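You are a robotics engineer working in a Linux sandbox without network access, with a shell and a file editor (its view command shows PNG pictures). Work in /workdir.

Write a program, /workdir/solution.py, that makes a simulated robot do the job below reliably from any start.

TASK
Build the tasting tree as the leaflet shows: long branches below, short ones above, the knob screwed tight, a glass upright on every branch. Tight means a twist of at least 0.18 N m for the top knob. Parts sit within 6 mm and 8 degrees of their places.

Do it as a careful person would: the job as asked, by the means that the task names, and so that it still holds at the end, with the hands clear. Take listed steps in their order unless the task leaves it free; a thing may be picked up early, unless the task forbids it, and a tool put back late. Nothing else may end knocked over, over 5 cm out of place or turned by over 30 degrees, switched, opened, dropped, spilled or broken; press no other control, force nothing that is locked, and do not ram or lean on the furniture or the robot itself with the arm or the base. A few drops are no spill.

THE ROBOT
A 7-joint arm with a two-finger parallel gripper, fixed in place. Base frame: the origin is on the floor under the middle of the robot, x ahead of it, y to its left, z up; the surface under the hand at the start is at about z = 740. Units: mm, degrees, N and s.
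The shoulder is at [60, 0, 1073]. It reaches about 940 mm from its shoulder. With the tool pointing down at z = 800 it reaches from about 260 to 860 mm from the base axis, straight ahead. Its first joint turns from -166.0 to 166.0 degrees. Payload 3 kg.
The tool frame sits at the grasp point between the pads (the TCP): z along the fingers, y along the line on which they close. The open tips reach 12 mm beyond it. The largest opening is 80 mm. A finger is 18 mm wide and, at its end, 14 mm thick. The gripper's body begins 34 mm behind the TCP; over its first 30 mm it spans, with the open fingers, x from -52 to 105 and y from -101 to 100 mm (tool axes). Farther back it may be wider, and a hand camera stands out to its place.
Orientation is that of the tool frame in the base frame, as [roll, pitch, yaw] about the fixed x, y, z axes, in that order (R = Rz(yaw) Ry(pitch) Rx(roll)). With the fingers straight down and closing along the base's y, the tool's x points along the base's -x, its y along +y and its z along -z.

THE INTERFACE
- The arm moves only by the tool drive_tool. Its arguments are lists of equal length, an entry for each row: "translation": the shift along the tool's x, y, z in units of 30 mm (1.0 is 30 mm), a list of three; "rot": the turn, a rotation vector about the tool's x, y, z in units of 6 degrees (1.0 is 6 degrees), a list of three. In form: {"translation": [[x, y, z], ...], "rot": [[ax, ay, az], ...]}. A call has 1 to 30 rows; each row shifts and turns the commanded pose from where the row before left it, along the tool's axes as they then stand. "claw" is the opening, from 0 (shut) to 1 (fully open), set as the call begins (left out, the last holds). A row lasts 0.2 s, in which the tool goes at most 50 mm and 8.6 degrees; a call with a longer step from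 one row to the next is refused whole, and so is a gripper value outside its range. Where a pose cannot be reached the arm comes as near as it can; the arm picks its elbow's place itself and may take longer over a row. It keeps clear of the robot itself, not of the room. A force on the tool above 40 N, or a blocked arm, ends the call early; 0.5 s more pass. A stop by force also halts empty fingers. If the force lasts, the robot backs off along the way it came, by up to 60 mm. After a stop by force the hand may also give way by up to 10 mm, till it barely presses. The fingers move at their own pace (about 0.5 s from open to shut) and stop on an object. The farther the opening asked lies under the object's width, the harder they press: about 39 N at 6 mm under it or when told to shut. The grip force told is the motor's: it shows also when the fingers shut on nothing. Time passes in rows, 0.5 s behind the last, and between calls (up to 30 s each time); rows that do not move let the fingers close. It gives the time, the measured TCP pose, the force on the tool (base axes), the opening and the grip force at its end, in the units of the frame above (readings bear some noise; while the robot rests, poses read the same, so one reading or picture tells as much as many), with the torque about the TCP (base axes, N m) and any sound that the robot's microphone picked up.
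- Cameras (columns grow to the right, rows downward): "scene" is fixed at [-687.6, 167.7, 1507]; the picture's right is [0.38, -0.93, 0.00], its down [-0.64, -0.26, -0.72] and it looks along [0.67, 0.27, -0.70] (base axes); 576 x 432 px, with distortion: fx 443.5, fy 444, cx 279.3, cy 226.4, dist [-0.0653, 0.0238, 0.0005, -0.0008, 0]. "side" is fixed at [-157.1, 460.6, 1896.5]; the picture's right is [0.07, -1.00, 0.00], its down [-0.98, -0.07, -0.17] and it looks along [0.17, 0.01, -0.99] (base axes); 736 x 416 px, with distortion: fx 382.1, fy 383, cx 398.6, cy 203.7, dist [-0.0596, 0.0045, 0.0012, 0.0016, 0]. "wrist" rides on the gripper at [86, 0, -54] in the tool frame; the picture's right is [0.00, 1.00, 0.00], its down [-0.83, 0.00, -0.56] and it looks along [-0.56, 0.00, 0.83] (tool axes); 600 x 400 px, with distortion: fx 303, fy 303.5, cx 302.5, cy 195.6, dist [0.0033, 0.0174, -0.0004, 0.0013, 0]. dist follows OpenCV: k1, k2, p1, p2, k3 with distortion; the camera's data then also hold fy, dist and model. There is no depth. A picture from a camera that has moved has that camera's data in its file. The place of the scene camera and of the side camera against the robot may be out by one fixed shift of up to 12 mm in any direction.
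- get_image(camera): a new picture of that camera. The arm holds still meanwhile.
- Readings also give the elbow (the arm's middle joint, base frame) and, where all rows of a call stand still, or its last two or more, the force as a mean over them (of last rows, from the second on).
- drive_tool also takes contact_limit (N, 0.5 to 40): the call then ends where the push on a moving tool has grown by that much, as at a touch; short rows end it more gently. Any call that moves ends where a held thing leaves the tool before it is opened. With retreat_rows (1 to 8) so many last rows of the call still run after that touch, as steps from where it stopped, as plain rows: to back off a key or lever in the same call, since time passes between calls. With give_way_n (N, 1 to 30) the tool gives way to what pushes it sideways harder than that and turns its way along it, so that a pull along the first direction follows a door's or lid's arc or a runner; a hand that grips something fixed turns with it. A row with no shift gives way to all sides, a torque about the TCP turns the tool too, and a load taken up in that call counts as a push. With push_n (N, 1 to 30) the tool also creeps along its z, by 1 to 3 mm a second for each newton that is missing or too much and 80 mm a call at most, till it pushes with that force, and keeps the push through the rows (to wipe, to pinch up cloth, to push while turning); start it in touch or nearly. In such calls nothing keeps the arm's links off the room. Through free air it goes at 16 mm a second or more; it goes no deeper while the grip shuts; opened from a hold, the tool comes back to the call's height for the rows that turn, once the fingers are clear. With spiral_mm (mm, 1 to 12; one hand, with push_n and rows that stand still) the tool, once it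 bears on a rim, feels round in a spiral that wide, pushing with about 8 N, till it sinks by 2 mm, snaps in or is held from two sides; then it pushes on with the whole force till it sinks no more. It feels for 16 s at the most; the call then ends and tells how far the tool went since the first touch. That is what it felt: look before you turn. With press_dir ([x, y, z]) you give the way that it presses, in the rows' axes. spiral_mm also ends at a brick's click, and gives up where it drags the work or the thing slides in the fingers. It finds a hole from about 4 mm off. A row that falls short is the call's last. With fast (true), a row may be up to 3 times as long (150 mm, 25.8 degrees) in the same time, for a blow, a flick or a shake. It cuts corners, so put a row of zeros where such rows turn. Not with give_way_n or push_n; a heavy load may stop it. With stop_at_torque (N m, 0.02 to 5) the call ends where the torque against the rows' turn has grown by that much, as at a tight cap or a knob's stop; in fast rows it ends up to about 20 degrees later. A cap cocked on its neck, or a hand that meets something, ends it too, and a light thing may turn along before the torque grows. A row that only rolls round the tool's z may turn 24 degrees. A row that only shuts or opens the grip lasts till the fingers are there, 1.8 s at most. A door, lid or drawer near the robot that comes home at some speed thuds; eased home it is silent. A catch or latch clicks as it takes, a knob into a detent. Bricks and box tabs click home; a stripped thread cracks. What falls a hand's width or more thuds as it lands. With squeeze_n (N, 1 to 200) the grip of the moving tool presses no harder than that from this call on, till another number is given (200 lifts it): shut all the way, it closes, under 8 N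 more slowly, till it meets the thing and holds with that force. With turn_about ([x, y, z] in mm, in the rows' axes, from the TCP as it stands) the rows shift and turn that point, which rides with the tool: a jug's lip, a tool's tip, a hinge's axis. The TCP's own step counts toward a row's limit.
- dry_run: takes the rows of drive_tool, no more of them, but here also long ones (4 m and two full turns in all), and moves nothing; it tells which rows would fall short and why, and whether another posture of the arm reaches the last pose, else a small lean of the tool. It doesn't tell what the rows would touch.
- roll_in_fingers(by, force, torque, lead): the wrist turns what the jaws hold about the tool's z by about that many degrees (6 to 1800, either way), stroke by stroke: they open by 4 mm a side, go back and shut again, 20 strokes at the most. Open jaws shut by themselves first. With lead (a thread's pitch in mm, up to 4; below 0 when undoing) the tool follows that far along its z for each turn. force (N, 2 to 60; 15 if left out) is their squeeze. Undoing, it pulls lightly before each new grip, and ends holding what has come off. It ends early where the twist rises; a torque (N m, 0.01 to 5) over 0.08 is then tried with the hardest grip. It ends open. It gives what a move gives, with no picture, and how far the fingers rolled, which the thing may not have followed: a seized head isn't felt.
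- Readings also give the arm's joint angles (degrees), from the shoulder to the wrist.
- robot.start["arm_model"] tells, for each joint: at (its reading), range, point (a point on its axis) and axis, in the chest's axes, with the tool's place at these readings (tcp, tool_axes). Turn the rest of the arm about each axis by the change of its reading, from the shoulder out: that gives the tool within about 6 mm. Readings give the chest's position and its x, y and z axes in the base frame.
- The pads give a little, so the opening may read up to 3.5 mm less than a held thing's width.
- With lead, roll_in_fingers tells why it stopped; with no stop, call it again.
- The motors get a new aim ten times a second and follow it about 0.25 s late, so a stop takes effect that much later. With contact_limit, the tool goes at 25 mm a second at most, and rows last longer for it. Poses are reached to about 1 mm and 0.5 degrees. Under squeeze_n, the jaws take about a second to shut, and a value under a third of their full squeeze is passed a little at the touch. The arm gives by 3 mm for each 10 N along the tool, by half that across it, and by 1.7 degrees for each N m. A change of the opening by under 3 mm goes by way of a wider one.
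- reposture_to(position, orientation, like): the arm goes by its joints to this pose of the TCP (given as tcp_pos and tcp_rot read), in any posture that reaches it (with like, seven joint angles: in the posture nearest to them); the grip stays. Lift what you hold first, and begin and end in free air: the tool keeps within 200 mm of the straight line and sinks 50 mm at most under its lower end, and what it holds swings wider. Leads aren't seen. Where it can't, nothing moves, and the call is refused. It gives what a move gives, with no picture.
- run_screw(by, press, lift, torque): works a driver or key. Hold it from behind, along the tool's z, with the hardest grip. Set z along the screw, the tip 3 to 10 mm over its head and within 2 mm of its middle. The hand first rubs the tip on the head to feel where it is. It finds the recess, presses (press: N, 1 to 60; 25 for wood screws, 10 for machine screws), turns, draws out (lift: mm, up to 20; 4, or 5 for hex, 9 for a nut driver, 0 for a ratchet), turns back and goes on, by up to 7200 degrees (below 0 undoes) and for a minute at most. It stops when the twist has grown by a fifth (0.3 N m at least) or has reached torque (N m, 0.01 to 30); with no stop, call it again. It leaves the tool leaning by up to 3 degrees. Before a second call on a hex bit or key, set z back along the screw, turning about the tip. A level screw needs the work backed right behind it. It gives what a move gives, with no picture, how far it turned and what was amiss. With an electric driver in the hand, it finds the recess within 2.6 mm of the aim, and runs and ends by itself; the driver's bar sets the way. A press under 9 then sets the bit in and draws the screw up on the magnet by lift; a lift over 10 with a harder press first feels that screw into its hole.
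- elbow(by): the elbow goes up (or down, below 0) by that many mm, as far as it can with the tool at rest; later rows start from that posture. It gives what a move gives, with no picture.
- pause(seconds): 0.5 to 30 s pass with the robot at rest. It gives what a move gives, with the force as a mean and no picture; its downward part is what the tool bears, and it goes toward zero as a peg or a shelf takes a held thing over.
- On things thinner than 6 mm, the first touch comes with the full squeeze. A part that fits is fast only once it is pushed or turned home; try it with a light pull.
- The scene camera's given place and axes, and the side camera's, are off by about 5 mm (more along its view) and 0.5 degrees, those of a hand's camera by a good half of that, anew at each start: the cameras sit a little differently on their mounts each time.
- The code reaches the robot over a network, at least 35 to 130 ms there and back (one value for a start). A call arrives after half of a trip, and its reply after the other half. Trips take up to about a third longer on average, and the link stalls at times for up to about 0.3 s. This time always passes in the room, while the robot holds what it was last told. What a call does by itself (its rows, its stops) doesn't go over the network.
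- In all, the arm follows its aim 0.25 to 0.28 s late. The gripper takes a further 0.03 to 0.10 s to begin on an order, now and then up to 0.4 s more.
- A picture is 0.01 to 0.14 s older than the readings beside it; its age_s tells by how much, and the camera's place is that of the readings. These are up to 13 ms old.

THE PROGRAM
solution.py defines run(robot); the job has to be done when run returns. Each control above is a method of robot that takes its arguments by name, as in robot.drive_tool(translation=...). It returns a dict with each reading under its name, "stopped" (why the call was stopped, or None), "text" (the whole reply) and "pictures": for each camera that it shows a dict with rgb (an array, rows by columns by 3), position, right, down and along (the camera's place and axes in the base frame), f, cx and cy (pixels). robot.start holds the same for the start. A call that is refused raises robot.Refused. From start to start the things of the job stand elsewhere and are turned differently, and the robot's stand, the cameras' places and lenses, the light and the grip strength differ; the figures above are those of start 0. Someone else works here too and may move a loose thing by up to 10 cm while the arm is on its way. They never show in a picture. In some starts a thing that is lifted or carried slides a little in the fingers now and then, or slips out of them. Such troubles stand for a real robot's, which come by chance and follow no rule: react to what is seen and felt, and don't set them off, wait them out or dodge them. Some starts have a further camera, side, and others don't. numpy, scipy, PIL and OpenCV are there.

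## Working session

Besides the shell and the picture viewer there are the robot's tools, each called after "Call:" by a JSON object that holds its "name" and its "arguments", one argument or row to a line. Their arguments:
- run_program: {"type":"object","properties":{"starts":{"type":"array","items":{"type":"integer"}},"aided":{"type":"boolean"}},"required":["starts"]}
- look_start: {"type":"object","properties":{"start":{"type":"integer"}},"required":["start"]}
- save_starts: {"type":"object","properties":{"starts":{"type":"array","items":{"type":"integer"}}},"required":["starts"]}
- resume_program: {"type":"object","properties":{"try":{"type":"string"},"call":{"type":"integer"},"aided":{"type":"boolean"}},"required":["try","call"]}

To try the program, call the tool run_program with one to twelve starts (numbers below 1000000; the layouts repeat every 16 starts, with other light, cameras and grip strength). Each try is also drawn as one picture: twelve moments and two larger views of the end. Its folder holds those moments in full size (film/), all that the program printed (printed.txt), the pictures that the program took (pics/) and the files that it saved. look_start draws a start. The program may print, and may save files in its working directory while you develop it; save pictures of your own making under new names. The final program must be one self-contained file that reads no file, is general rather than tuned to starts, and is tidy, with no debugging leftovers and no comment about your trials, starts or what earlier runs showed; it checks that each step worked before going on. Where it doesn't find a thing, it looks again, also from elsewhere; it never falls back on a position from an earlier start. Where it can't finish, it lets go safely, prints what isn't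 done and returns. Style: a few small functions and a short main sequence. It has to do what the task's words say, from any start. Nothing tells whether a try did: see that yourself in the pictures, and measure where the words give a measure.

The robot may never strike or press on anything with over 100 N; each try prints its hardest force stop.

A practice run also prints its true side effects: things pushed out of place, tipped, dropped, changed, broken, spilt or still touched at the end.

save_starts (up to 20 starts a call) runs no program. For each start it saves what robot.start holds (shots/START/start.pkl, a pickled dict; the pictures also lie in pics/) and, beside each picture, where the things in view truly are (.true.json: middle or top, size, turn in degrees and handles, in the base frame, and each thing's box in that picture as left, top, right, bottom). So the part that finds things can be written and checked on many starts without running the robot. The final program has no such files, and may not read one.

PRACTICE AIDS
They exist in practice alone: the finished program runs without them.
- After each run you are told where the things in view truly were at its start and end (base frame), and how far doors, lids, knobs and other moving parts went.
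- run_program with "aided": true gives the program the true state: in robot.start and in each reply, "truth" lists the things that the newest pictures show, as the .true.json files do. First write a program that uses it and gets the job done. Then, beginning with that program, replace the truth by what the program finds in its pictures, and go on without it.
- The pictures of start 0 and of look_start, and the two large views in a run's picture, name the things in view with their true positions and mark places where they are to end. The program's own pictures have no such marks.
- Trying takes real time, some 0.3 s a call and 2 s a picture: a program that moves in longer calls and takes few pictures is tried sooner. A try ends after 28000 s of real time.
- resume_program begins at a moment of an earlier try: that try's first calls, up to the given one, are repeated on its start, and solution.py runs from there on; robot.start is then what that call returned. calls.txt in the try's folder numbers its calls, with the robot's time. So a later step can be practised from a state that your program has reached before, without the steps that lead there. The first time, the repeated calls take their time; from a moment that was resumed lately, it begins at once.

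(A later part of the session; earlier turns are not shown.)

Call:
{"name": "run_program", "arguments": {
  "starts": [0,1,2,3,4,5,6,7],
  "aided": true
}}

```text
start 0: the program ran to its end; ended at 29 s after 16 calls; force stops 0; side effects: none; picture: runs/007_start0/film.png
truly, at the start (base frame, mm): tree foot middle [26.0, 573.0, 827.0], turned -9.0 degrees; trunk sleeve middle [222.0, 544.0, 775.0], turned -141.0 degrees; upper hub middle [28.0, 370.0, 752.0], turned 48.0 degrees; long branch middle [-280.0, 357.0, 755.0], turned 168.0 degrees; tasting glass middle [429.0, 474.0, 774.0], turned 180.0 degrees; long branch middle [-292.0, 569.0, 755.0], turned -83.0 degrees; tasting glass middle [556.0, 566.0, 774.0], turned 154.0 degrees; long branch middle [-275.0, 724.0, 755.0], turned -81.0 degrees; tasting glass middle [345.0, 373.0, 774.0], turned -39.0 degrees; long branch middle [-403.0, 580.0, 755.0], turned -53.0 degrees; tasting glass middle [220.0, 620.0, 774.0], turned 71.0 degrees; short branch middle [-164.0, 416.0, 755.0], turned 65.0 degrees; tasting glass middle [247.0, 411.0, 774.0], turned 111.0 degrees; short branch middle [-60.0, 400.0, 755.0], turned 95.0 degrees; tasting glass middle [155.0, 401.0, 774.0], turned -8.0 degrees; short branch middle [-133.0, 529.0, 755.0], turned -163.0 degrees
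truly, at the end (base frame, mm): tree foot middle [26.0, 573.0, 827.0], turned -9.0 degrees; trunk sleeve middle [222.0, 544.0, 775.0], turned -141.0 degrees; upper hub middle [28.0, 370.0, 752.0], turned 48.0 degrees; long branch middle [-280.0, 357.0, 755.0], turned 168.0 degrees; tasting glass middle [429.0, 474.0, 774.0], turned 180.0 degrees; long branch middle [-292.0, 569.0, 755.0], turned -83.0 degrees; tasting glass middle [556.0, 566.0, 774.0], turned 154.0 degrees; long branch middle [-275.0, 724.0, 755.0], turned -81.0 degrees; tasting glass middle [345.0, 373.0, 774.0], turned -39.0 degrees; long branch middle [-403.0, 580.0, 755.0], turned -53.0 degrees; tasting glass middle [220.0, 620.0, 774.0], turned 71.0 degrees; short branch middle [-164.0, 416.0, 755.0], turned 65.0 degrees; tasting glass middle [247.0, 411.0, 774.0], turned 111.0 degrees; short branch middle [-60.0, 400.0, 755.0], turned 95.0 degrees; tasting glass middle [155.0, 401.0, 774.0], turned -8.0 degrees; short branch middle [-133.0, 529.0, 755.0], turned -163.0 degrees
1.9 2.1 2.1 90.8 1.7 1.2 0.1 0.9 [ 37. 143.] 93

start 1: the program ran to its end; ended at 29 s after 16 calls; force stops 0; side effects: none; picture: runs/007_start1/film.png
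truly, at the start (base frame, mm): tree foot middle [101.0, 546.0, 827.0], turned -104.0 degrees; trunk sleeve middle [103.0, 354.0, 775.0], turned 120.0 degrees; upper hub middle [201.0, 362.0, 752.0], turned 15.0 degrees; long branch middle [-193.0, 391.0, 755.0], turned -96.0 degrees; tasting glass middle [364.0, 541.0, 774.0], turned 174.0 degrees; long branch middle [-361.0, 495.0, 755.0], turned 53.0 degrees; tasting glass middle [632.0, 608.0, 774.0], turned 86.0 degrees; long branch middle [-203.0, 516.0, 755.0], turned 168.0 degrees; tasting glass middle [292.0, 383.0, 774.0], turned 171.0 degrees; long branch middle [-209.0, 698.0, 755.0], turned -84.0 degrees; tasting glass middle [556.0, 368.0, 774.0], turned 99.0 degrees; short branch middle [-2.0, 380.0, 755.0], turned -169.0 degrees; tasting glass middle [440.0, 338.0, 774.0], turned -43.0 degrees; short branch middle [-54.0, 466.0, 755.0], turned 176.0 degrees; tasting glass middle [494.0, 511.0, 774.0], turned 86.0 degrees; short branch middle [-68.0, 554.0, 755.0], turned -171.0 degrees
truly, at the end (base frame, mm): tree foot middle [101.0, 546.0, 827.0], turned -104.0 degrees; trunk sleeve middle [103.0, 354.0, 775.0], turned 120.0 degrees; upper hub middle [201.0, 362.0, 752.0], turned 15.0 degrees; long branch middle [-193.0, 391.0, 755.0], turned -96.0 degrees; tasting glass middle [364.0, 541.0, 774.0], turned 174.0 degrees; long branch middle [-361.0, 495.0, 755.0], turned 53.0 degrees; tasting glass middle [632.0, 608.0, 774.0], turned 86.0 degrees; long branch middle [-203.0, 516.0, 755.0], turned 168.0 degrees; tasting glass middle [292.0, 383.0, 774.0], turned 171.0 degrees; long branch middle [-209.0, 698.0, 755.0], turned -84.0 degrees; tasting glass middle [556.0, 368.0, 774.0], turned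 99.0 degrees; short branch middle [-2.0, 380.0, 755.0], turned -169.0 degrees; tasting glass middle [440.0, 338.0, 774.0], turned -43.0 degrees; short branch middle [-54.0, 466.0, 755.0], turned 176.0 degrees; tasting glass middle [494.0, 511.0, 774.0], turned 86.0 degrees; short branch middle [-68.0, 554.0, 755.0], turned -171.0 degrees
2.2 1.8 2.1 79.2 1.9 2.4 1.8 1.2 [ 39. 143.] 86

start 2: the program ran to its end; ended at 27 s after 16 calls; force stops 0; side effects: none; picture: runs/007_start2/film.png
truly, at the start (base frame, mm): tree foot middle [479.0, 417.0, 827.0], turned -136.0 degrees; trunk sleeve middle [319.0, 453.0, 775.0], turned 158.0 degrees; upper hub middle [352.0, 356.0, 752.0], turned 38.0 degrees; long branch middle [74.0, 587.0, 755.0], turned 11.0 degrees; tasting glass middle [501.0, 184.0, 774.0], turned 151.0 degrees; long branch middle [165.0, 651.0, 755.0], turned 129.0 degrees; tasting glass middle [562.0, 104.0, 774.0], turned 148.0 degrees; long branch middle [243.0, 691.0, 755.0], turned 131.0 degrees; tasting glass middle [815.0, 50.0, 774.0], turned -164.0 degrees; long branch middle [394.0, 789.0, 755.0], turned 104.0 degrees; tasting glass middle [552.0, 261.0, 774.0], turned -105.0 degrees; short branch middle [463.0, 637.0, 755.0], turned 79.0 degrees; tasting glass middle [721.0, 256.0, 774.0], turned 140.0 degrees; short branch middle [217.0, 481.0, 755.0], turned 118.0 degrees; tasting glass middle [684.0, 36.0, 774.0], turned -157.0 degrees; short branch middle [287.0, 546.0, 755.0], turned -50.0 degrees
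truly, at the end (base frame, mm): tree foot middle [479.0, 417.0, 827.0], turned -136.0 degrees; trunk sleeve middle [319.0, 453.0, 775.0], turned 158.0 degrees; upper hub middle [352.0, 356.0, 752.0], turned 38.0 degrees; long branch middle [74.0, 587.0, 755.0], turned 11.0 degrees; tasting glass middle [501.0, 184.0, 774.0], turned 151.0 degrees; long branch middle [165.0, 651.0, 755.0], turned 129.0 degrees; tasting glass middle [562.0, 104.0, 774.0], turned 148.0 degrees; long branch middle [243.0, 691.0, 755.0], turned 131.0 degrees; tasting glass middle [815.0, 50.0, 774.0], turned -164.0 degrees; long branch middle [394.0, 789.0, 755.0], turned 104.0 degrees; tasting glass middle [552.0, 261.0, 774.0], turned -105.0 degrees; short branch middle [463.0, 637.0, 755.0], turned 79.0 degrees; tasting glass middle [721.0, 256.0, 774.0], turned 140.0 degrees; short branch middle [217.0, 481.0, 755.0], turned 118.0 degrees; tasting glass middle [684.0, 36.0, 774.0], turned -157.0 degrees; short branch middle [287.0, 546.0, 755.0], turned -50.0 degrees
2.6 0.9 3.6 0.3 2.4 1.0 1.7 0.5 [ 5. 86.] 45

start 3: the program ran to its end; ended at 29 s after 16 calls; force stops 0; side effects: none; picture: runs/007_start3/film.png
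truly, at the start (base frame, mm): tree foot middle [139.0, 613.0, 827.0], turned 161.0 degrees; trunk sleeve middle [217.0, 762.0, 775.0], turned 44.0 degrees; upper hub middle [-12.0, 512.0, 752.0], turned -7.0 degrees; long branch middle [-330.0, 419.0, 755.0], turned 174.0 degrees; tasting glass middle [282.0, 568.0, 774.0], turned 83.0 degrees; long branch middle [-259.0, 529.0, 755.0], turned 177.0 degrees; tasting glass middle [287.0, 482.0, 774.0], turned 1.0 degrees; long branch middle [-228.0, 600.0, 755.0], turned 176.0 degrees; tasting glass middle [382.0, 404.0, 774.0], turned 80.0 degrees; long branch middle [-198.0, 725.0, 755.0], turned -150.0 degrees; tasting glass middle [504.0, 492.0, 774.0], turned 169.0 degrees; short branch middle [-42.0, 420.0, 755.0], turned -6.0 degrees; tasting glass middle [359.0, 768.0, 774.0], turned 179.0 degrees; short branch middle [-86.0, 615.0, 755.0], turned 180.0 degrees; tasting glass middle [375.0, 551.0, 774.0], turned 13.0 degrees; short branch middle [154.0, 430.0, 755.0], turned 17.0 degrees
truly, at the end (base frame, mm): tree foot middle [139.0, 613.0, 827.0], turned 161.0 degrees; trunk sleeve middle [217.0, 762.0, 775.0], turned 44.0 degrees; upper hub middle [-12.0, 512.0, 752.0], turned -7.0 degrees; long branch middle [-330.0, 419.0, 755.0], turned 174.0 degrees; tasting glass middle [282.0, 568.0, 774.0], turned 83.0 degrees; long branch middle [-259.0, 529.0, 755.0], turned 177.0 degrees; tasting glass middle [287.0, 482.0, 774.0], turned 1.0 degrees; long branch middle [-228.0, 600.0, 755.0], turned 176.0 degrees; tasting glass middle [382.0, 404.0, 774.0], turned 80.0 degrees; long branch middle [-198.0, 725.0, 755.0], turned -150.0 degrees; tasting glass middle [504.0, 492.0, 774.0], turned 169.0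 degrees; short branch middle [-42.0, 420.0, 755.0], turned -6.0 degrees; tasting glass middle [359.0, 768.0, 774.0], turned 179.0 degrees; short branch middle [-86.0, 615.0, 755.0], turned 180.0 degrees; tasting glass middle [375.0, 551.0, 774.0], turned 13.0 degrees; short branch middle [154.0, 430.0, 755.0], turned 17.0 degrees
0.8 1.9 0.9 92.4 1.7 1.0 1.1 0.9 [ 46. 140.] 83

start 4: the program ran to its end; ended at 28 s after 16 calls; force stops 0; side effects: none; picture: runs/007_start4/film.png
truly, at the start (base frame, mm): tree foot middle [191.0, 512.0, 827.0], turned -179.0 degrees; trunk sleeve middle [55.0, 425.0, 775.0], turned -85.0 degrees; upper hub middle [331.0, 389.0, 752.0], turned 179.0 degrees; long branch middle [-260.0, 418.0, 755.0], turned 13.0 degrees; tasting glass middle [383.0, 564.0, 774.0], turned 139.0 degrees; long branch middle [-274.0, 512.0, 755.0], turned 172.0 degrees; tasting glass middle [514.0, 552.0, 774.0], turned -35.0 degrees; long branch middle [-355.0, 664.0, 755.0], turned 112.0 degrees; tasting glass middle [554.0, 738.0, 774.0], turned -82.0 degrees; long branch middle [-253.0, 668.0, 755.0], turned -74.0 degrees; tasting glass middle [-13.0, 735.0, 774.0], turned 10.0 degrees; short branch middle [-71.0, 411.0, 755.0], turned 171.0 degrees; tasting glass middle [462.0, 686.0, 774.0], turned -101.0 degrees; short branch middle [-20.0, 562.0, 755.0], turned -94.0 degrees; tasting glass middle [410.0, 463.0, 774.0], turned 158.0 degrees; short branch middle [-120.0, 507.0, 755.0], turned 156.0 degrees
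truly, at the end (base frame, mm): tree foot middle [191.0, 512.0, 827.0], turned -179.0 degrees; trunk sleeve middle [55.0, 425.0, 775.0], turned -85.0 degrees; upper hub middle [331.0, 389.0, 752.0], turned 179.0 degrees; long branch middle [-260.0, 418.0, 755.0], turned 13.0 degrees; tasting glass middle [383.0, 564.0, 774.0], turned 139.0 degrees; long branch middle [-274.0, 512.0, 755.0], turned 172.0 degrees; tasting glass middle [514.0, 552.0, 774.0], turned -35.0 degrees; long branch middle [-355.0, 664.0, 755.0], turned 112.0 degrees; tasting glass middle [554.0, 738.0, 774.0], turned -82.0 degrees; long branch middle [-253.0, 668.0, 755.0], turned -74.0 degrees; tasting glass middle [-13.0, 735.0, 774.0], turned 10.0 degrees; short branch middle [-71.0, 411.0, 755.0], turned 171.0 degrees; tasting glass middle [462.0, 686.0, 774.0], turned -101.0 degrees; short branch middle [-20.0, 562.0, 755.0], turned -94.0 degrees; tasting glass middle [410.0, 463.0, 774.0], turned 158.0 degrees; short branch middle [-120.0, 507.0, 755.0], turned 156.0 degrees
1.7 1.1 1.4 84.5 3.1 1.4 1.1 1.6 [ 34. 139.] 76

start 5: the program ran to its end; ended at 29 s after 16 calls; force stops 0; side effects: none; picture: runs/007_start5/film.png
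truly, at the start (base frame, mm): tree foot middle [151.0, 635.0, 827.0], turned 88.0 degrees; trunk sleeve middle [173.0, 743.0, 775.0], turned 0.0 degrees; upper hub middle [409.0, 723.0, 752.0], turned 12.0 degrees; long branch middle [-201.0, 478.0, 755.0], turned -174.0 degrees; tasting glass middle [275.0, 540.0, 774.0], turned 1.0 degrees; long branch middle [-167.0, 563.0, 755.0], turned 170.0 degrees; tasting glass middle [280.0, 706.0, 774.0], turned -117.0 degrees; long branch middle [-192.0, 657.0, 755.0], turned -170.0 degrees; tasting glass middle [491.0, 498.0, 774.0], turned -6.0 degrees; long branch middle [51.0, 476.0, 755.0], turned -83.0 degrees; tasting glass middle [366.0, 531.0, 774.0], turned 69.0 degrees; short branch middle [-35.0, 624.0, 755.0], turned 45.0 degrees; tasting glass middle [378.0, 453.0, 774.0], turned -100.0 degrees; short branch middle [86.0, 774.0, 755.0], turned 10.0 degrees; tasting glass middle [463.0, 609.0, 774.0], turned -86.0 degrees; short branch middle [160.0, 469.0, 755.0], turned -136.0 degrees
truly, at the end (base frame, mm): tree foot middle [151.0, 635.0, 827.0], turned 88.0 degrees; trunk sleeve middle [173.0, 743.0, 775.0], turned 0.0 degrees; upper hub middle [409.0, 723.0, 752.0], turned 12.0 degrees; long branch middle [-201.0, 478.0, 755.0], turned -174.0 degrees; tasting glass middle [275.0, 540.0, 774.0], turned 1.0 degrees; long branch middle [-167.0, 563.0, 755.0], turned 170.0 degrees; tasting glass middle [280.0, 706.0, 774.0], turned -117.0 degrees; long branch middle [-192.0, 657.0, 755.0], turned -170.0 degrees; tasting glass middle [491.0, 498.0, 774.0], turned -6.0 degrees; long branch middle [51.0, 476.0, 755.0], turned -83.0 degrees; tasting glass middle [366.0, 531.0, 774.0], turned 69.0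 degrees; short branch middle [-35.0, 624.0, 755.0], turned 45.0 degrees; tasting glass middle [378.0, 453.0, 774.0], turned -100.0 degrees; short branch middle [86.0, 774.0, 755.0], turned 10.0 degrees; tasting glass middle [463.0, 609.0, 774.0], turned -86.0 degrees; short branch middle [160.0, 469.0, 755.0], turned -136.0 degrees
1.0 2.2 2.1 45.0 1.7 0.4 0.8 0.8 [ 34. 134.] 82

start 6: the program ran to its end; ended at 30 s after 16 calls; force stops 0; side effects: none; picture: runs/007_start6/film.png
truly, at the start (base frame, mm): tree foot middle [100.0, 503.0, 827.0], turned 0.0 degrees; trunk sleeve middle [112.0, 363.0, 775.0], turned -108.0 degrees; upper hub middle [362.0, 301.0, 752.0], turned -134.0 degrees; long branch middle [-239.0, 340.0, 755.0], turned -163.0 degrees; tasting glass middle [443.0, 667.0, 774.0], turned -119.0 degrees; long branch middle [-196.0, 429.0, 755.0], turned 172.0 degrees; tasting glass middle [194.0, 639.0, 774.0], turned -18.0 degrees; long branch middle [-277.0, 512.0, 755.0], turned -174.0 degrees; tasting glass middle [247.0, 490.0, 774.0], turned -146.0 degrees; long branch middle [-248.0, 602.0, 755.0], turned -180.0 degrees; tasting glass middle [499.0, 506.0, 774.0], turned -50.0 degrees; short branch middle [-41.0, 335.0, 755.0], turned -103.0 degrees; tasting glass middle [578.0, 354.0, 774.0], turned 17.0 degrees; short branch middle [-140.0, 536.0, 755.0], turned 77.0 degrees; tasting glass middle [376.0, 522.0, 774.0], turned 1.0 degrees; short branch middle [-228.0, 717.0, 755.0], turned -176.0 degrees
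truly, at the end (base frame, mm): tree foot middle [100.0, 503.0, 827.0], turned 0.0 degrees; trunk sleeve middle [112.0, 363.0, 775.0], turned -108.0 degrees; upper hub middle [362.0, 301.0, 752.0], turned -134.0 degrees; long branch middle [-239.0, 340.0, 755.0], turned -163.0 degrees; tasting glass middle [443.0, 667.0, 774.0], turned -119.0 degrees; long branch middle [-196.0, 429.0, 755.0], turned 172.0 degrees; tasting glass middle [194.0, 639.0, 774.0], turned -18.0 degrees; long branch middle [-277.0, 512.0, 755.0], turned -174.0 degrees; tasting glass middle [247.0, 490.0, 774.0], turned -146.0 degrees; long branch middle [-248.0, 602.0, 755.0], turned -180.0 degrees; tasting glass middle [499.0, 506.0, 774.0], turned -50.0 degrees; short branch middle [-41.0, 335.0, 755.0], turned -103.0 degrees; tasting glass middle [578.0, 354.0, 774.0], turned 17.0 degrees; short branch middle [-140.0, 536.0, 755.0], turned 77.0 degrees; tasting glass middle [376.0, 522.0, 774.0], turned 1.0 degrees; short branch middle [-228.0, 717.0, 755.0], turned -176.0 degrees
1.3 1.7 1.3 53.4 2.1 1.1 1.3 0.9 [ 29. 147.] 85

start 7: the program ran to its end; ended at 29 s after 16 calls; force stops 0; side effects: none; picture: runs/007_start7/film.png
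truly, at the start (base frame, mm): tree foot middle [256.0, 616.0, 827.0], turned -103.0 degrees; trunk sleeve middle [87.0, 495.0, 775.0], turned 23.0 degrees; upper hub middle [111.0, 420.0, 752.0], turned 103.0 degrees; long branch middle [-127.0, 416.0, 755.0], turned -73.0 degrees; tasting glass middle [374.0, 460.0, 774.0], turned -171.0 degrees; long branch middle [-120.0, 550.0, 755.0], turned -9.0 degrees; tasting glass middle [394.0, 568.0, 774.0], turned -13.0 degrees; long branch middle [-233.0, 725.0, 755.0], turned -174.0 degrees; tasting glass middle [628.0, 521.0, 774.0], turned 30.0 degrees; long branch middle [-196.0, 631.0, 755.0], turned -171.0 degrees; tasting glass middle [514.0, 727.0, 774.0], turned 98.0 degrees; short branch middle [6.0, 361.0, 755.0], turned 37.0 degrees; tasting glass middle [479.0, 367.0, 774.0], turned -124.0 degrees; short branch middle [-9.0, 452.0, 755.0], turned 177.0 degrees; tasting glass middle [510.0, 540.0, 774.0], turned -154.0 degrees; short branch middle [80.0, 605.0, 755.0], turned -112.0 degrees
truly, at the end (base frame, mm): tree foot middle [256.0, 616.0, 827.0], turned -103.0 degrees; trunk sleeve middle [87.0, 495.0, 775.0], turned 23.0 degrees; upper hub middle [111.0, 420.0, 752.0], turned 103.0 degrees; long branch middle [-127.0, 416.0, 755.0], turned -73.0 degrees; tasting glass middle [374.0, 460.0, 774.0], turned -171.0 degrees; long branch middle [-120.0, 550.0, 755.0], turned -9.0 degrees; tasting glass middle [394.0, 568.0, 774.0], turned -13.0 degrees; long branch middle [-233.0, 725.0, 755.0], turned -174.0 degrees; tasting glass middle [628.0, 521.0, 774.0], turned 30.0 degrees; long branch middle [-196.0, 631.0, 755.0], turned -171.0 degrees; tasting glass middle [514.0, 727.0, 774.0],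 turned 98.0 degrees; short branch middle [6.0, 361.0, 755.0], turned 37.0 degrees; tasting glass middle [479.0, 367.0, 774.0], turned -124.0 degrees; short branch middle [-9.0, 452.0, 755.0], turned 177.0 degrees; tasting glass middle [510.0, 540.0, 774.0], turned -154.0 degrees; short branch middle [80.0, 605.0, 755.0], turned -112.0 degrees
1.9 1.3 1.3 51.8 3.8 1.0 0.8 0.8 [ 28. 137.] 72
```

```bash
cd /workdir; tail -n 3 runs/00[7-9]*/printed.txt runs/01*/printed.txt | grep -v '^$'
```

```text
==> runs/007_start0/printed.txt <==
1.9 2.1 2.1 90.8 1.7 1.2 0.1 0.9 [ 37. 143.] 93
==> runs/007_start1/printed.txt <==
2.2 1.8 2.1 79.2 1.9 2.4 1.8 1.2 [ 39. 143.] 86
==> runs/007_start2/printed.txt <==
2.6 0.9 3.6 0.3 2.4 1.0 1.7 0.5 [ 5. 86.] 45
==> runs/007_start3/printed.txt <==
0.8 1.9 0.9 92.4 1.7 1.0 1.1 0.9 [ 46. 140.] 83
==> runs/007_start4/printed.txt <==
1.7 1.1 1.4 84.5 3.1 1.4 1.1 1.6 [ 34. 139.] 76
==> runs/007_start5/printed.txt <==
1.0 2.2 2.1 45.0 1.7 0.4 0.8 0.8 [ 34. 134.] 82
==> runs/007_start6/printed.txt <==
1.3 1.7 1.3 53.4 2.1 1.1 1.3 0.9 [ 29. 147.] 85
==> runs/007_start7/printed.txt <==
1.9 1.3 1.3 51.8 3.8 1.0 0.8 0.8 [ 28. 137.] 72tail: cannot open 'runs/01*/printed.txt' for reading: No such file or directory
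```

```bash
cd /workdir; ls; ls src runs; cat src/a_geometry.py
```

```text
__pycache__
dev.py
dev2.py
devlog.py
geo.py
h1.py
last.sh
m1.py
m2.py
m3.py
meas.py
mont.py
par1.pkl
par2.pkl
pics
runs
shots
solution.py
src
start0
v
runs:
002_start0
003_start0
004_start0
005_start0
006_start0
007_start0
007_start1
007_start2
007_start3
007_start4
007_start5
007_start6
007_start7

src:
a_geometry.py
c_arm.py
"""Builds the tasting tree in the leaflet's order, guided by the wrist camera.

Lengths are in mm, angles in degrees, and poses are 4 x 4 matrices in the base frame.
"""
import itertools

import cv2
import numpy as np
from scipy.spatial.transform import Rotation

TABLE_Z = 740.0
SHOULDER = np.array([60.0, 0.0])
CAMERA_AT = np.array([86.0, 0.0, -54.0])
CAMERA_LOOKS = np.array([-0.56, 0.0, 0.83])


class Trouble(Exception):
    """A step did not work out."""


# ---------------------------------------------------------------- poses

def shift(x=0.0, y=0.0, z=0.0, rx=0.0, ry=0.0, rz=0.0):
    """The pose of a shift and a rotation vector."""
    pose = np.eye(4)
    pose[:3, :3] = cv2.Rodrigues(np.radians([float(rx), ry, rz]))[0]
    pose[:3, 3] = x, y, z
    return pose


def inverse(pose):
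    return np.linalg.inv(pose)


def apply(pose, points):
    return np.asarray(points, float) @ pose[:3, :3].T + pose[:3, 3]


def turn_of(pose):
    return Rotation.from_matrix(pose[:3, :3]).as_rotvec(degrees=True)


def bearing(vector):
    return np.degrees(np.arctan2(vector[1], vector[0]))


def wrap(angle, low=-180.0, period=360.0):
    return (angle - low) % period + low


def tilt_of(pose):
    return np.degrees(np.arccos(np.clip(pose[2, 2], -1, 1)))


def distance(a, b):
    return np.linalg.norm(a[:3, 3] - b[:3, 3])


def raised(pose, by):
    return shift(z=by) @ pose


def hand_at(point, heading, lean=0.0):
    """Fingers down, the camera facing along `heading`; `lean` tips the hand to the camera's side."""
    return shift(*point, rz=heading) @ shift(ry=180.0 - lean)


def looking_at(point, heading, lean, away):
    """The hand's pose that puts a point in the middle of the wrist camera's picture."""
    return hand_at(point, heading, lean) @ shift(*-(CAMERA_AT + away * CAMERA_LOOKS))


# ---------------------------------------------------------------- shapes

def line(a, b, step, least=3):
    """Points between two ends, with their direction."""
    length = np.linalg.norm(b - a)
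    count = max(least, int(length / step))
    along = (np.arange(count) + 0.7) / (count + 0.4)
    return np.hstack([a + np.outer(along, b - a), np.tile((b - a) / length, (count, 1))])


def circle(x, radius, z):
    """Points round a level circle, with their direction."""
    a = np.linspace(0, 2 * np.pi, int(np.clip(2.4 * radius, 16, 96)), endpoint=False)
    return np.c_[x + radius * np.cos(a), radius * np.sin(a), z + 0 * a, -np.sin(a), np.cos(a), 0 * a]


def square(half, frame):
    corners = apply(frame, [[half, half, 0], [-half, half, 0], [-half, -half, 0], [half, -half, 0]])
    return np.vstack([line(corners[i - 1], corners[i], 2.0) for i in range(4)])


class Box:
    def __init__(self, xs, ys, zs, yaw=0.0):
        low, high = np.sort(np.array([xs, ys, zs], float), axis=1).T
        self.half = (high - low) / 2
        self.frame = shift(rz=yaw) @ shift(*(high + low) / 2)
        self.into = inverse(self.frame)
        self.corners = apply(self.frame, np.array(list(itertools.product((-1, 1), repeat=3))) * self.half)

    def edges(self):
        return np.vstack([line(self.corners[i], self.corners[i | bit], 3.0)
                          for i in range(8) for bit in (1, 2, 4) if not i & bit])

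    def contour(self, eye):
        return np.empty((0, 6))

    def cloud(self):
        return np.vstack([self.corners, self.edges()[::2, :3]])

    def crossing(self, points, eye, slack):
        """Where the rays from the points to the eye enter and leave."""
        start = apply(self.into, points)
        ray = apply(self.into, eye) - start + 1e-9
        a, b = (-self.half - slack - start) / ray, (self.half + slack - start) / ray
        return np.minimum(a, b).max(1), np.maximum(a, b).min(1)

    def gap(self, points):
        outside = np.abs(apply(self.into, points)) - self.half
        return np.linalg.norm(np.maximum(outside, 0), axis=1) + np.minimum(outside.max(1), 0)


class Round:
    """An upright cylinder or cone about a point of the x axis."""

    def __init__(self, radius, z0, z1, top=None, x=0.0):
        self.x, self.r0, self.r1, self.z0, self.z1 = x, radius, top or radius, z0, z1

    def edges(self):
        return np.vstack([circle(self.x, self.r0, self.z0), circle(self.x, self.r1, self.z1)])

    def contour(self, eye):
        to_eye = eye[:2] - [self.x, 0]
        radius = self.r0 + (self.r1 - self.r0) * (eye[2] - self.z0) / (self.z1 - self.z0)
        if radius >= np.linalg.norm(to_eye):
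            return np.empty((0, 6))
        spread = np.degrees(np.arccos(radius / np.linalg.norm(to_eye)))
        sides = [shift(self.x, rz=bearing(to_eye) + side * spread) for side in (-1, 1)]
        return np.vstack([line(*apply(side, [[self.r0, 0, self.z0], [self.r1, 0, self.z1]]), 3.0)
                          for side in sides])

    def cloud(self):
        levels = np.linspace(0, 1, int((self.z1 - self.z0) / 12) + 2)
        wall = [circle(self.x, self.r0 + t * (self.r1 - self.r0), self.z0 + t * (self.z1 - self.z0))
                for t in levels]
        lid = [circle(self.x, r, self.z1) for r in np.arange(self.r1 - 14, 0, -14)]
        return np.vstack(wall + lid)[::2, :3]

    def crossing(self, points, eye, slack):
        start, ray = points - [self.x, 0, 0], eye - points + 1e-9
        radius = np.clip(self.r0 + (self.r1 - self.r0) * (points[:, 2] - self.z0) / (self.z1 - self.z0),
                         self.r0, self.r1) if slack < 0 else self.r1
        a, b = (ray[:, :2] ** 2).sum(1), (start[:, :2] * ray[:, :2]).sum(1)
        root = np.sqrt(np.maximum(b * b - a * ((start[:, :2] ** 2).sum(1) - (radius + slack) ** 2), 0))
        low, high = (self.z0 - slack - start[:, 2]) / ray[:, 2], (self.z1 + slack - start[:, 2]) / ray[:, 2]
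        return (np.maximum((-b - root) / a, np.minimum(low, high)),
                np.minimum((root - b) / a, np.maximum(low, high)))

    def gap(self, points):
        radial = np.hypot(points[:, 0] - self.x, points[:, 1]) - self.r1
        axial = np.maximum(self.z0 - points[:, 2], points[:, 2] - self.z1)
        return np.hypot(np.maximum(radial, 0), np.maximum(axial, 0)) + np.minimum(np.maximum(radial, axial), 0)


class Shape:
    """Solids, and marks: the further edges that show on them."""

    def __init__(self, solids, marks=()):
        self.solids = solids
        self.edges = np.vstack([solid.edges() for solid in solids] + list(marks))
        self.cloud = np.vstack([solid.cloud() for solid in solids])

    def hides(self, points, eye, slack):
        hidden = np.zeros(len(points), bool)
        for solid in self.solids:
            enter, leave = solid.crossing(points, eye, slack)
            hidden |= (leave > np.maximum(enter, 0) + 1e-6) & (enter < 1)
        return hidden

    def outline(self, eye):
        """The edges in sight from a point of the shape's own frame."""
        edges = np.vstack([self.edges] + [solid.contour(eye) for solid in self.solids])
        return edges[~self.hides(edges[:, :3], eye, -0.25)]

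    def gap(self, points):
        return np.min([solid.gap(points) for solid in self.solids], axis=0)


SOCKET_RADIUS = 21.0
LOWER_HUB_TOP, UPPER_HUB_TOP, STUD_TOP = 69.0, 163.0, 174.0
DISH_AT = {"long branch": 84.0, "short branch": 55.0}


def sockets(z):
    return [square(4.1, shift(rz=90 * k) @ shift(SOCKET_RADIUS, 0, z)) for k in range(4)]


def branch(dish):
    """The origin is under the peg, and x points to the dish."""
    end, wide = dish - 24.9, (-3.7, 3.7)
    return Shape([Round(24.7, 0, 12.3, x=dish), Box((-3.7, end), wide, (19, 30)),
                  Box(wide, wide, (0, 19)), Box((end - 7.6, end), wide, (0, 19))])


SHAPES = {
    "foot": Shape([Round(74.8, 0, 14.2), Round(29.6, 45, LOWER_HUB_TOP), Round(2.7, UPPER_HUB_TOP, STUD_TOP),
                   Box((-3.65, 3.65), (-3.65, 3.65), (LOWER_HUB_TOP, UPPER_HUB_TOP), yaw=45)],
                  sockets(LOWER_HUB_TOP)),
    "long branch": branch(DISH_AT["long branch"]),
    "short branch": branch(DISH_AT["short branch"]),
    "sleeve": Shape([Round(11.9, 0, 70)], [circle(0, 7.0, 70)]),
    "hub": Shape([Round(29.6, 0, 24)], sockets(24) + [square(4.1, shift(z=24))]),
    "knob": Shape([Round(9.9, 0, 15), Round(14.0, 15, 34)]),
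    "glass": Shape([Round(19.2, 0, 68.2, top=26.1)]),
}


def fingers(opening):
    half = opening / 2
    return [Box(xs, (side * (half + inner), side * (half + outer)), zs) for side in (-1, 1)
            for xs, inner, outer, zs in (((-9, 9), 0, 15, (-8, 12)), ((-10.5, 10.5), 3, 27, (-34, -8)))]
```

```bash
cd /workdir; cat src/c_arm.py; echo ------; tail -60 solution.py; echo -----; cat devlog.py; cat mont.py
```

```text
# ---------------------------------------------------------------- the arm

def rows_between(poses):
    steps = [inverse(a) @ b for a, b in zip(poses, poses[1:])]
    return {"translation": [(step[:3, 3] / 30).tolist() for step in steps],
            "rot": [(turn_of(step) / 6).tolist() for step in steps]}


def heading_of(hand):
    return bearing(hand[:3, 1]) - 90


def wrist_turn(hand):
    """The hand's heading against the direction from the shoulder."""
    return heading_of(hand) - bearing(hand[:2, 3] - SHOULDER)


def glide(start, end, spin, step, turn_step=8.0, ease=True):
    """Poses along a straight line, turning about the vertical by about `spin`."""
    spin += wrap(heading_of(end) - heading_of(start) - spin)
    tip = turn_of(inverse(start) @ shift(rz=-spin) @ end)
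    count = int(np.ceil(max(distance(start, end) / step, (abs(spin) + np.linalg.norm(tip)) / turn_step, 1)))
    pace = np.ones(count)
    if ease and count > 1:
        pace = np.r_[0.3, 0.7, pace[1:], 0.7, 0.3]
    poses = []
    for t in np.cumsum(pace) / pace.sum():
        pose = shift(rz=spin * t) @ start @ shift(0, 0, 0, *tip * t)
        pose[:3, 3] = (1 - t) * start[:3, 3] + t * end[:3, 3]
        poses.append(pose)
    return poses


class Arm:
    """Moves the hand to poses, keeping an estimate of the pose that the motors aim at."""

    def __init__(self, robot):
        self.robot = robot
        self.reply = robot.start
        self.aim = self.pose

    @property
    def pose(self):
        pose = shift(*self.reply["tcp_pos"])
        pose[:3, :3] = Rotation.from_euler("xyz", self.reply["tcp_rot"], degrees=True).as_matrix()
        return pose

    @property
    def opening(self):
        return self.reply["gripper_width"]

    def note(self, reply, trust=1.0):
        """Takes in a reply; `trust` is how far the aim's estimate follows the measured pose."""
        self.reply = reply
        error = inverse(self.aim) @ self.pose
        if reply["stopped"] or np.linalg.norm(error[:3, 3]) > 5:
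            trust = 1.0
        self.aim = self.aim @ shift(*trust * error[:3, 3], *trust * turn_of(error))

    def follow(self, poses, trust=0.6, **options):
        """Runs through the poses; tells whether that went without a stop."""
        for first in range(0, len(poses), 30):
            part = poses[first:first + 30]
            reply = self.robot.drive_tool(**rows_between([self.aim] + part), **options)
            self.aim = part[-1]
            self.note(reply, trust)
            if reply["stopped"]:
                return False
        return True

    def move(self, goal, step=40.0, **options):
        return self.follow(glide(self.aim, goal, 0, step, ease=step > 10), **options)

    def rest(self, rows=3, trust=0.0, **options):
        return self.follow([self.aim] * rows, trust, **options)

    def spins_to(self, goal):
        """The turns about the vertical that lead to a pose, the easiest on the wrist first."""
        now = wrap(wrist_turn(self.aim), 15 - self.reply["joint angles"][6] - 180)
        swing = wrap(bearing(goal[:2, 3] - SHOULDER) - bearing(self.aim[:2, 3] - SHOULDER))
        best = wrap(wrist_turn(goal), -105)
        ends = [end for end in (best, best - 360, best + 360) if -135 < end < 290]
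        return [end - now + swing for end in ends]
------
    @property
    def pose(self):
        pose = shift(*self.reply["tcp_pos"])
        pose[:3, :3] = Rotation.from_euler("xyz", self.reply["tcp_rot"], degrees=True).as_matrix()
        return pose

    @property
    def opening(self):
        return self.reply["gripper_width"]

    def note(self, reply, trust=1.0):
        """Takes in a reply; `trust` is how far the aim's estimate follows the measured pose."""
        self.reply = reply
        error = inverse(self.aim) @ self.pose
        if reply["stopped"] or np.linalg.norm(error[:3, 3]) > 5:
            trust = 1.0
        self.aim = self.aim @ shift(*trust * error[:3, 3], *trust * turn_of(error))

    def follow(self, poses, trust=0.6, **options):
        """Runs through the poses; tells whether that went without a stop."""
        for first in range(0, len(poses), 30):
            part = poses[first:first + 30]
            reply = self.robot.drive_tool(**rows_between([self.aim] + part), **options)
            self.aim = part[-1]
            self.note(reply, trust)
            if reply["stopped"]:
                return False
        return True

    def move(self, goal, step=40.0, **options):
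        return self.follow(glide(self.aim, goal, 0, step, ease=step > 10), **options)

    def rest(self, rows=3, trust=0.0, **options):
        return self.follow([self.aim] * rows, trust, **options)

    def spins_to(self, goal):
        """The turns about the vertical that lead to a pose, the easiest on the wrist first."""
        now = wrap(wrist_turn(self.aim), 15 - self.reply["joint angles"][6] - 180)
        swing = wrap(bearing(goal[:2, 3] - SHOULDER) - bearing(self.aim[:2, 3] - SHOULDER))
        best = wrap(wrist_turn(goal), -105)
        ends = [end for end in (best, best - 360, best + 360) if -135 < end < 290]
        return [end - now + swing for end in ends]
import sys; sys.path.insert(0,'/workdir')
import devlog, geo
def run(robot):
    robot=devlog.Rec(robot);arm=Arm(robot)
    c=robot.start['pictures']['scene'];l=np.log(cv2.blur(c['rgb'],(3,3))+8.)
    v,u=np.nonzero((l[...,0]-l[...,1]<-.15)[::4,::4]);P=geo.onz(c,np.c_[u,v]*4,740)[:,:2]-SHOULDER
    r=np.linalg.norm(P,axis=1);az=np.percentile(bearing(P[(r>350)&(r<800)].T),[2,98]);mid=az.mean()
    F=np.array([t['centre'] for t in robot.start['truth'] if t['name']=='tree foot'][0]) if any(t['name']=='tree foot' for t in robot.start['truth']) else None
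    def go(g):
        arm.follow(glide(arm.aim,g,arm.spins_to(g)[0],45));print(np.round(distance(arm.pose,g),1),end=' ')
        return robot.get_image(camera='wrist')
    for a in np.linspace(az[0]+15,min(az[1]-15,125),4):
        r=go(hand_at([*(SHOULDER+495*np.array([np.cos(np.radians(a)),np.sin(np.radians(a))])),1185],a,-17))
        for t in r['truth']:
            if t['name']=='tree foot': F=np.array(t['centre'])
    fa=bearing(F[:2]-SHOULDER)
    for h,lean,d in((170,0,250),(90,-25,250),(0,0,250),(-80,-25,250)): r=go(looking_at([*F[:2],809],fa+h,lean,d))
    print(az.round(),round(fa))
-----
"""Development only: records every call of a run so that it can be replayed offline."""
import pickle,time
class Rec:
    def __init__(s,robot):
        s._r=robot;s.start=robot.start;s.Refused=robot.Refused;s._f=open('log.pkl','wb');pickle.dump(('start',{},robot.start),s._f);s.n=0
    def __getattr__(s,name):
        def call(**kw):
            try: r=getattr(s._r,name)(**kw)
            except s.Refused as e:
                pickle.dump((name,kw,e.args),s._f);s._f.flush();raise
            s.n+=1;pickle.dump((name,kw,r),s._f);s._f.flush();return r
        return call
def load(d):
    out=[]
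    with open(d+'/log.pkl','rb') as f:
        while True:
            try: out.append(pickle.load(f))
            except EOFError: return out
class End(BaseException): pass
class Replay:
    class Refused(Exception): pass
    def __init__(s,d):
        s.log=load(d);s.start=s.log[0][2];s.n=0
    def __getattr__(s,name):
        def call(**kw):
            s.n+=1
            if s.n>=len(s.log): raise End('log over')
            n,k,r=s.log[s.n]
            if n!=name: raise End(f'diverged at {s.n}: {name} instead of {n}')
            if isinstance(r,tuple): raise s.Refused(*r)
            return r
        return call
import sys,cv2,numpy as np
def mont(out,files,cols=2,scale=1.0):
    ims=[cv2.imread(f) if isinstance(f,str) else f for f in files]
    ims=[cv2.resize(i,None,fx=scale,fy=scale,interpolation=cv2.INTER_CUBIC) for i in ims]
    h=max(i.shape[0] for i in ims);w=max(i.shape[1] for i in ims)
    rows=-(-len(ims)//cols);M=np.zeros((rows*h,cols*w,3),np.uint8)
    for k,i in enumerate(ims):
        if isinstance(files[k],str): cv2.putText(i,files[k].split('/')[-1][:-4],(3,12),0,.45,(0,255,255),1)
        M[k//cols*h:k//cols*h+i.shape[0],k%cols*w:k%cols*w+i.shape[1]]=i
    cv2.imwrite(out,M)
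if __name__=='__main__': mont(sys.argv[1],sys.argv[4:],int(sys.argv[2]),float(sys.argv[3]))
```

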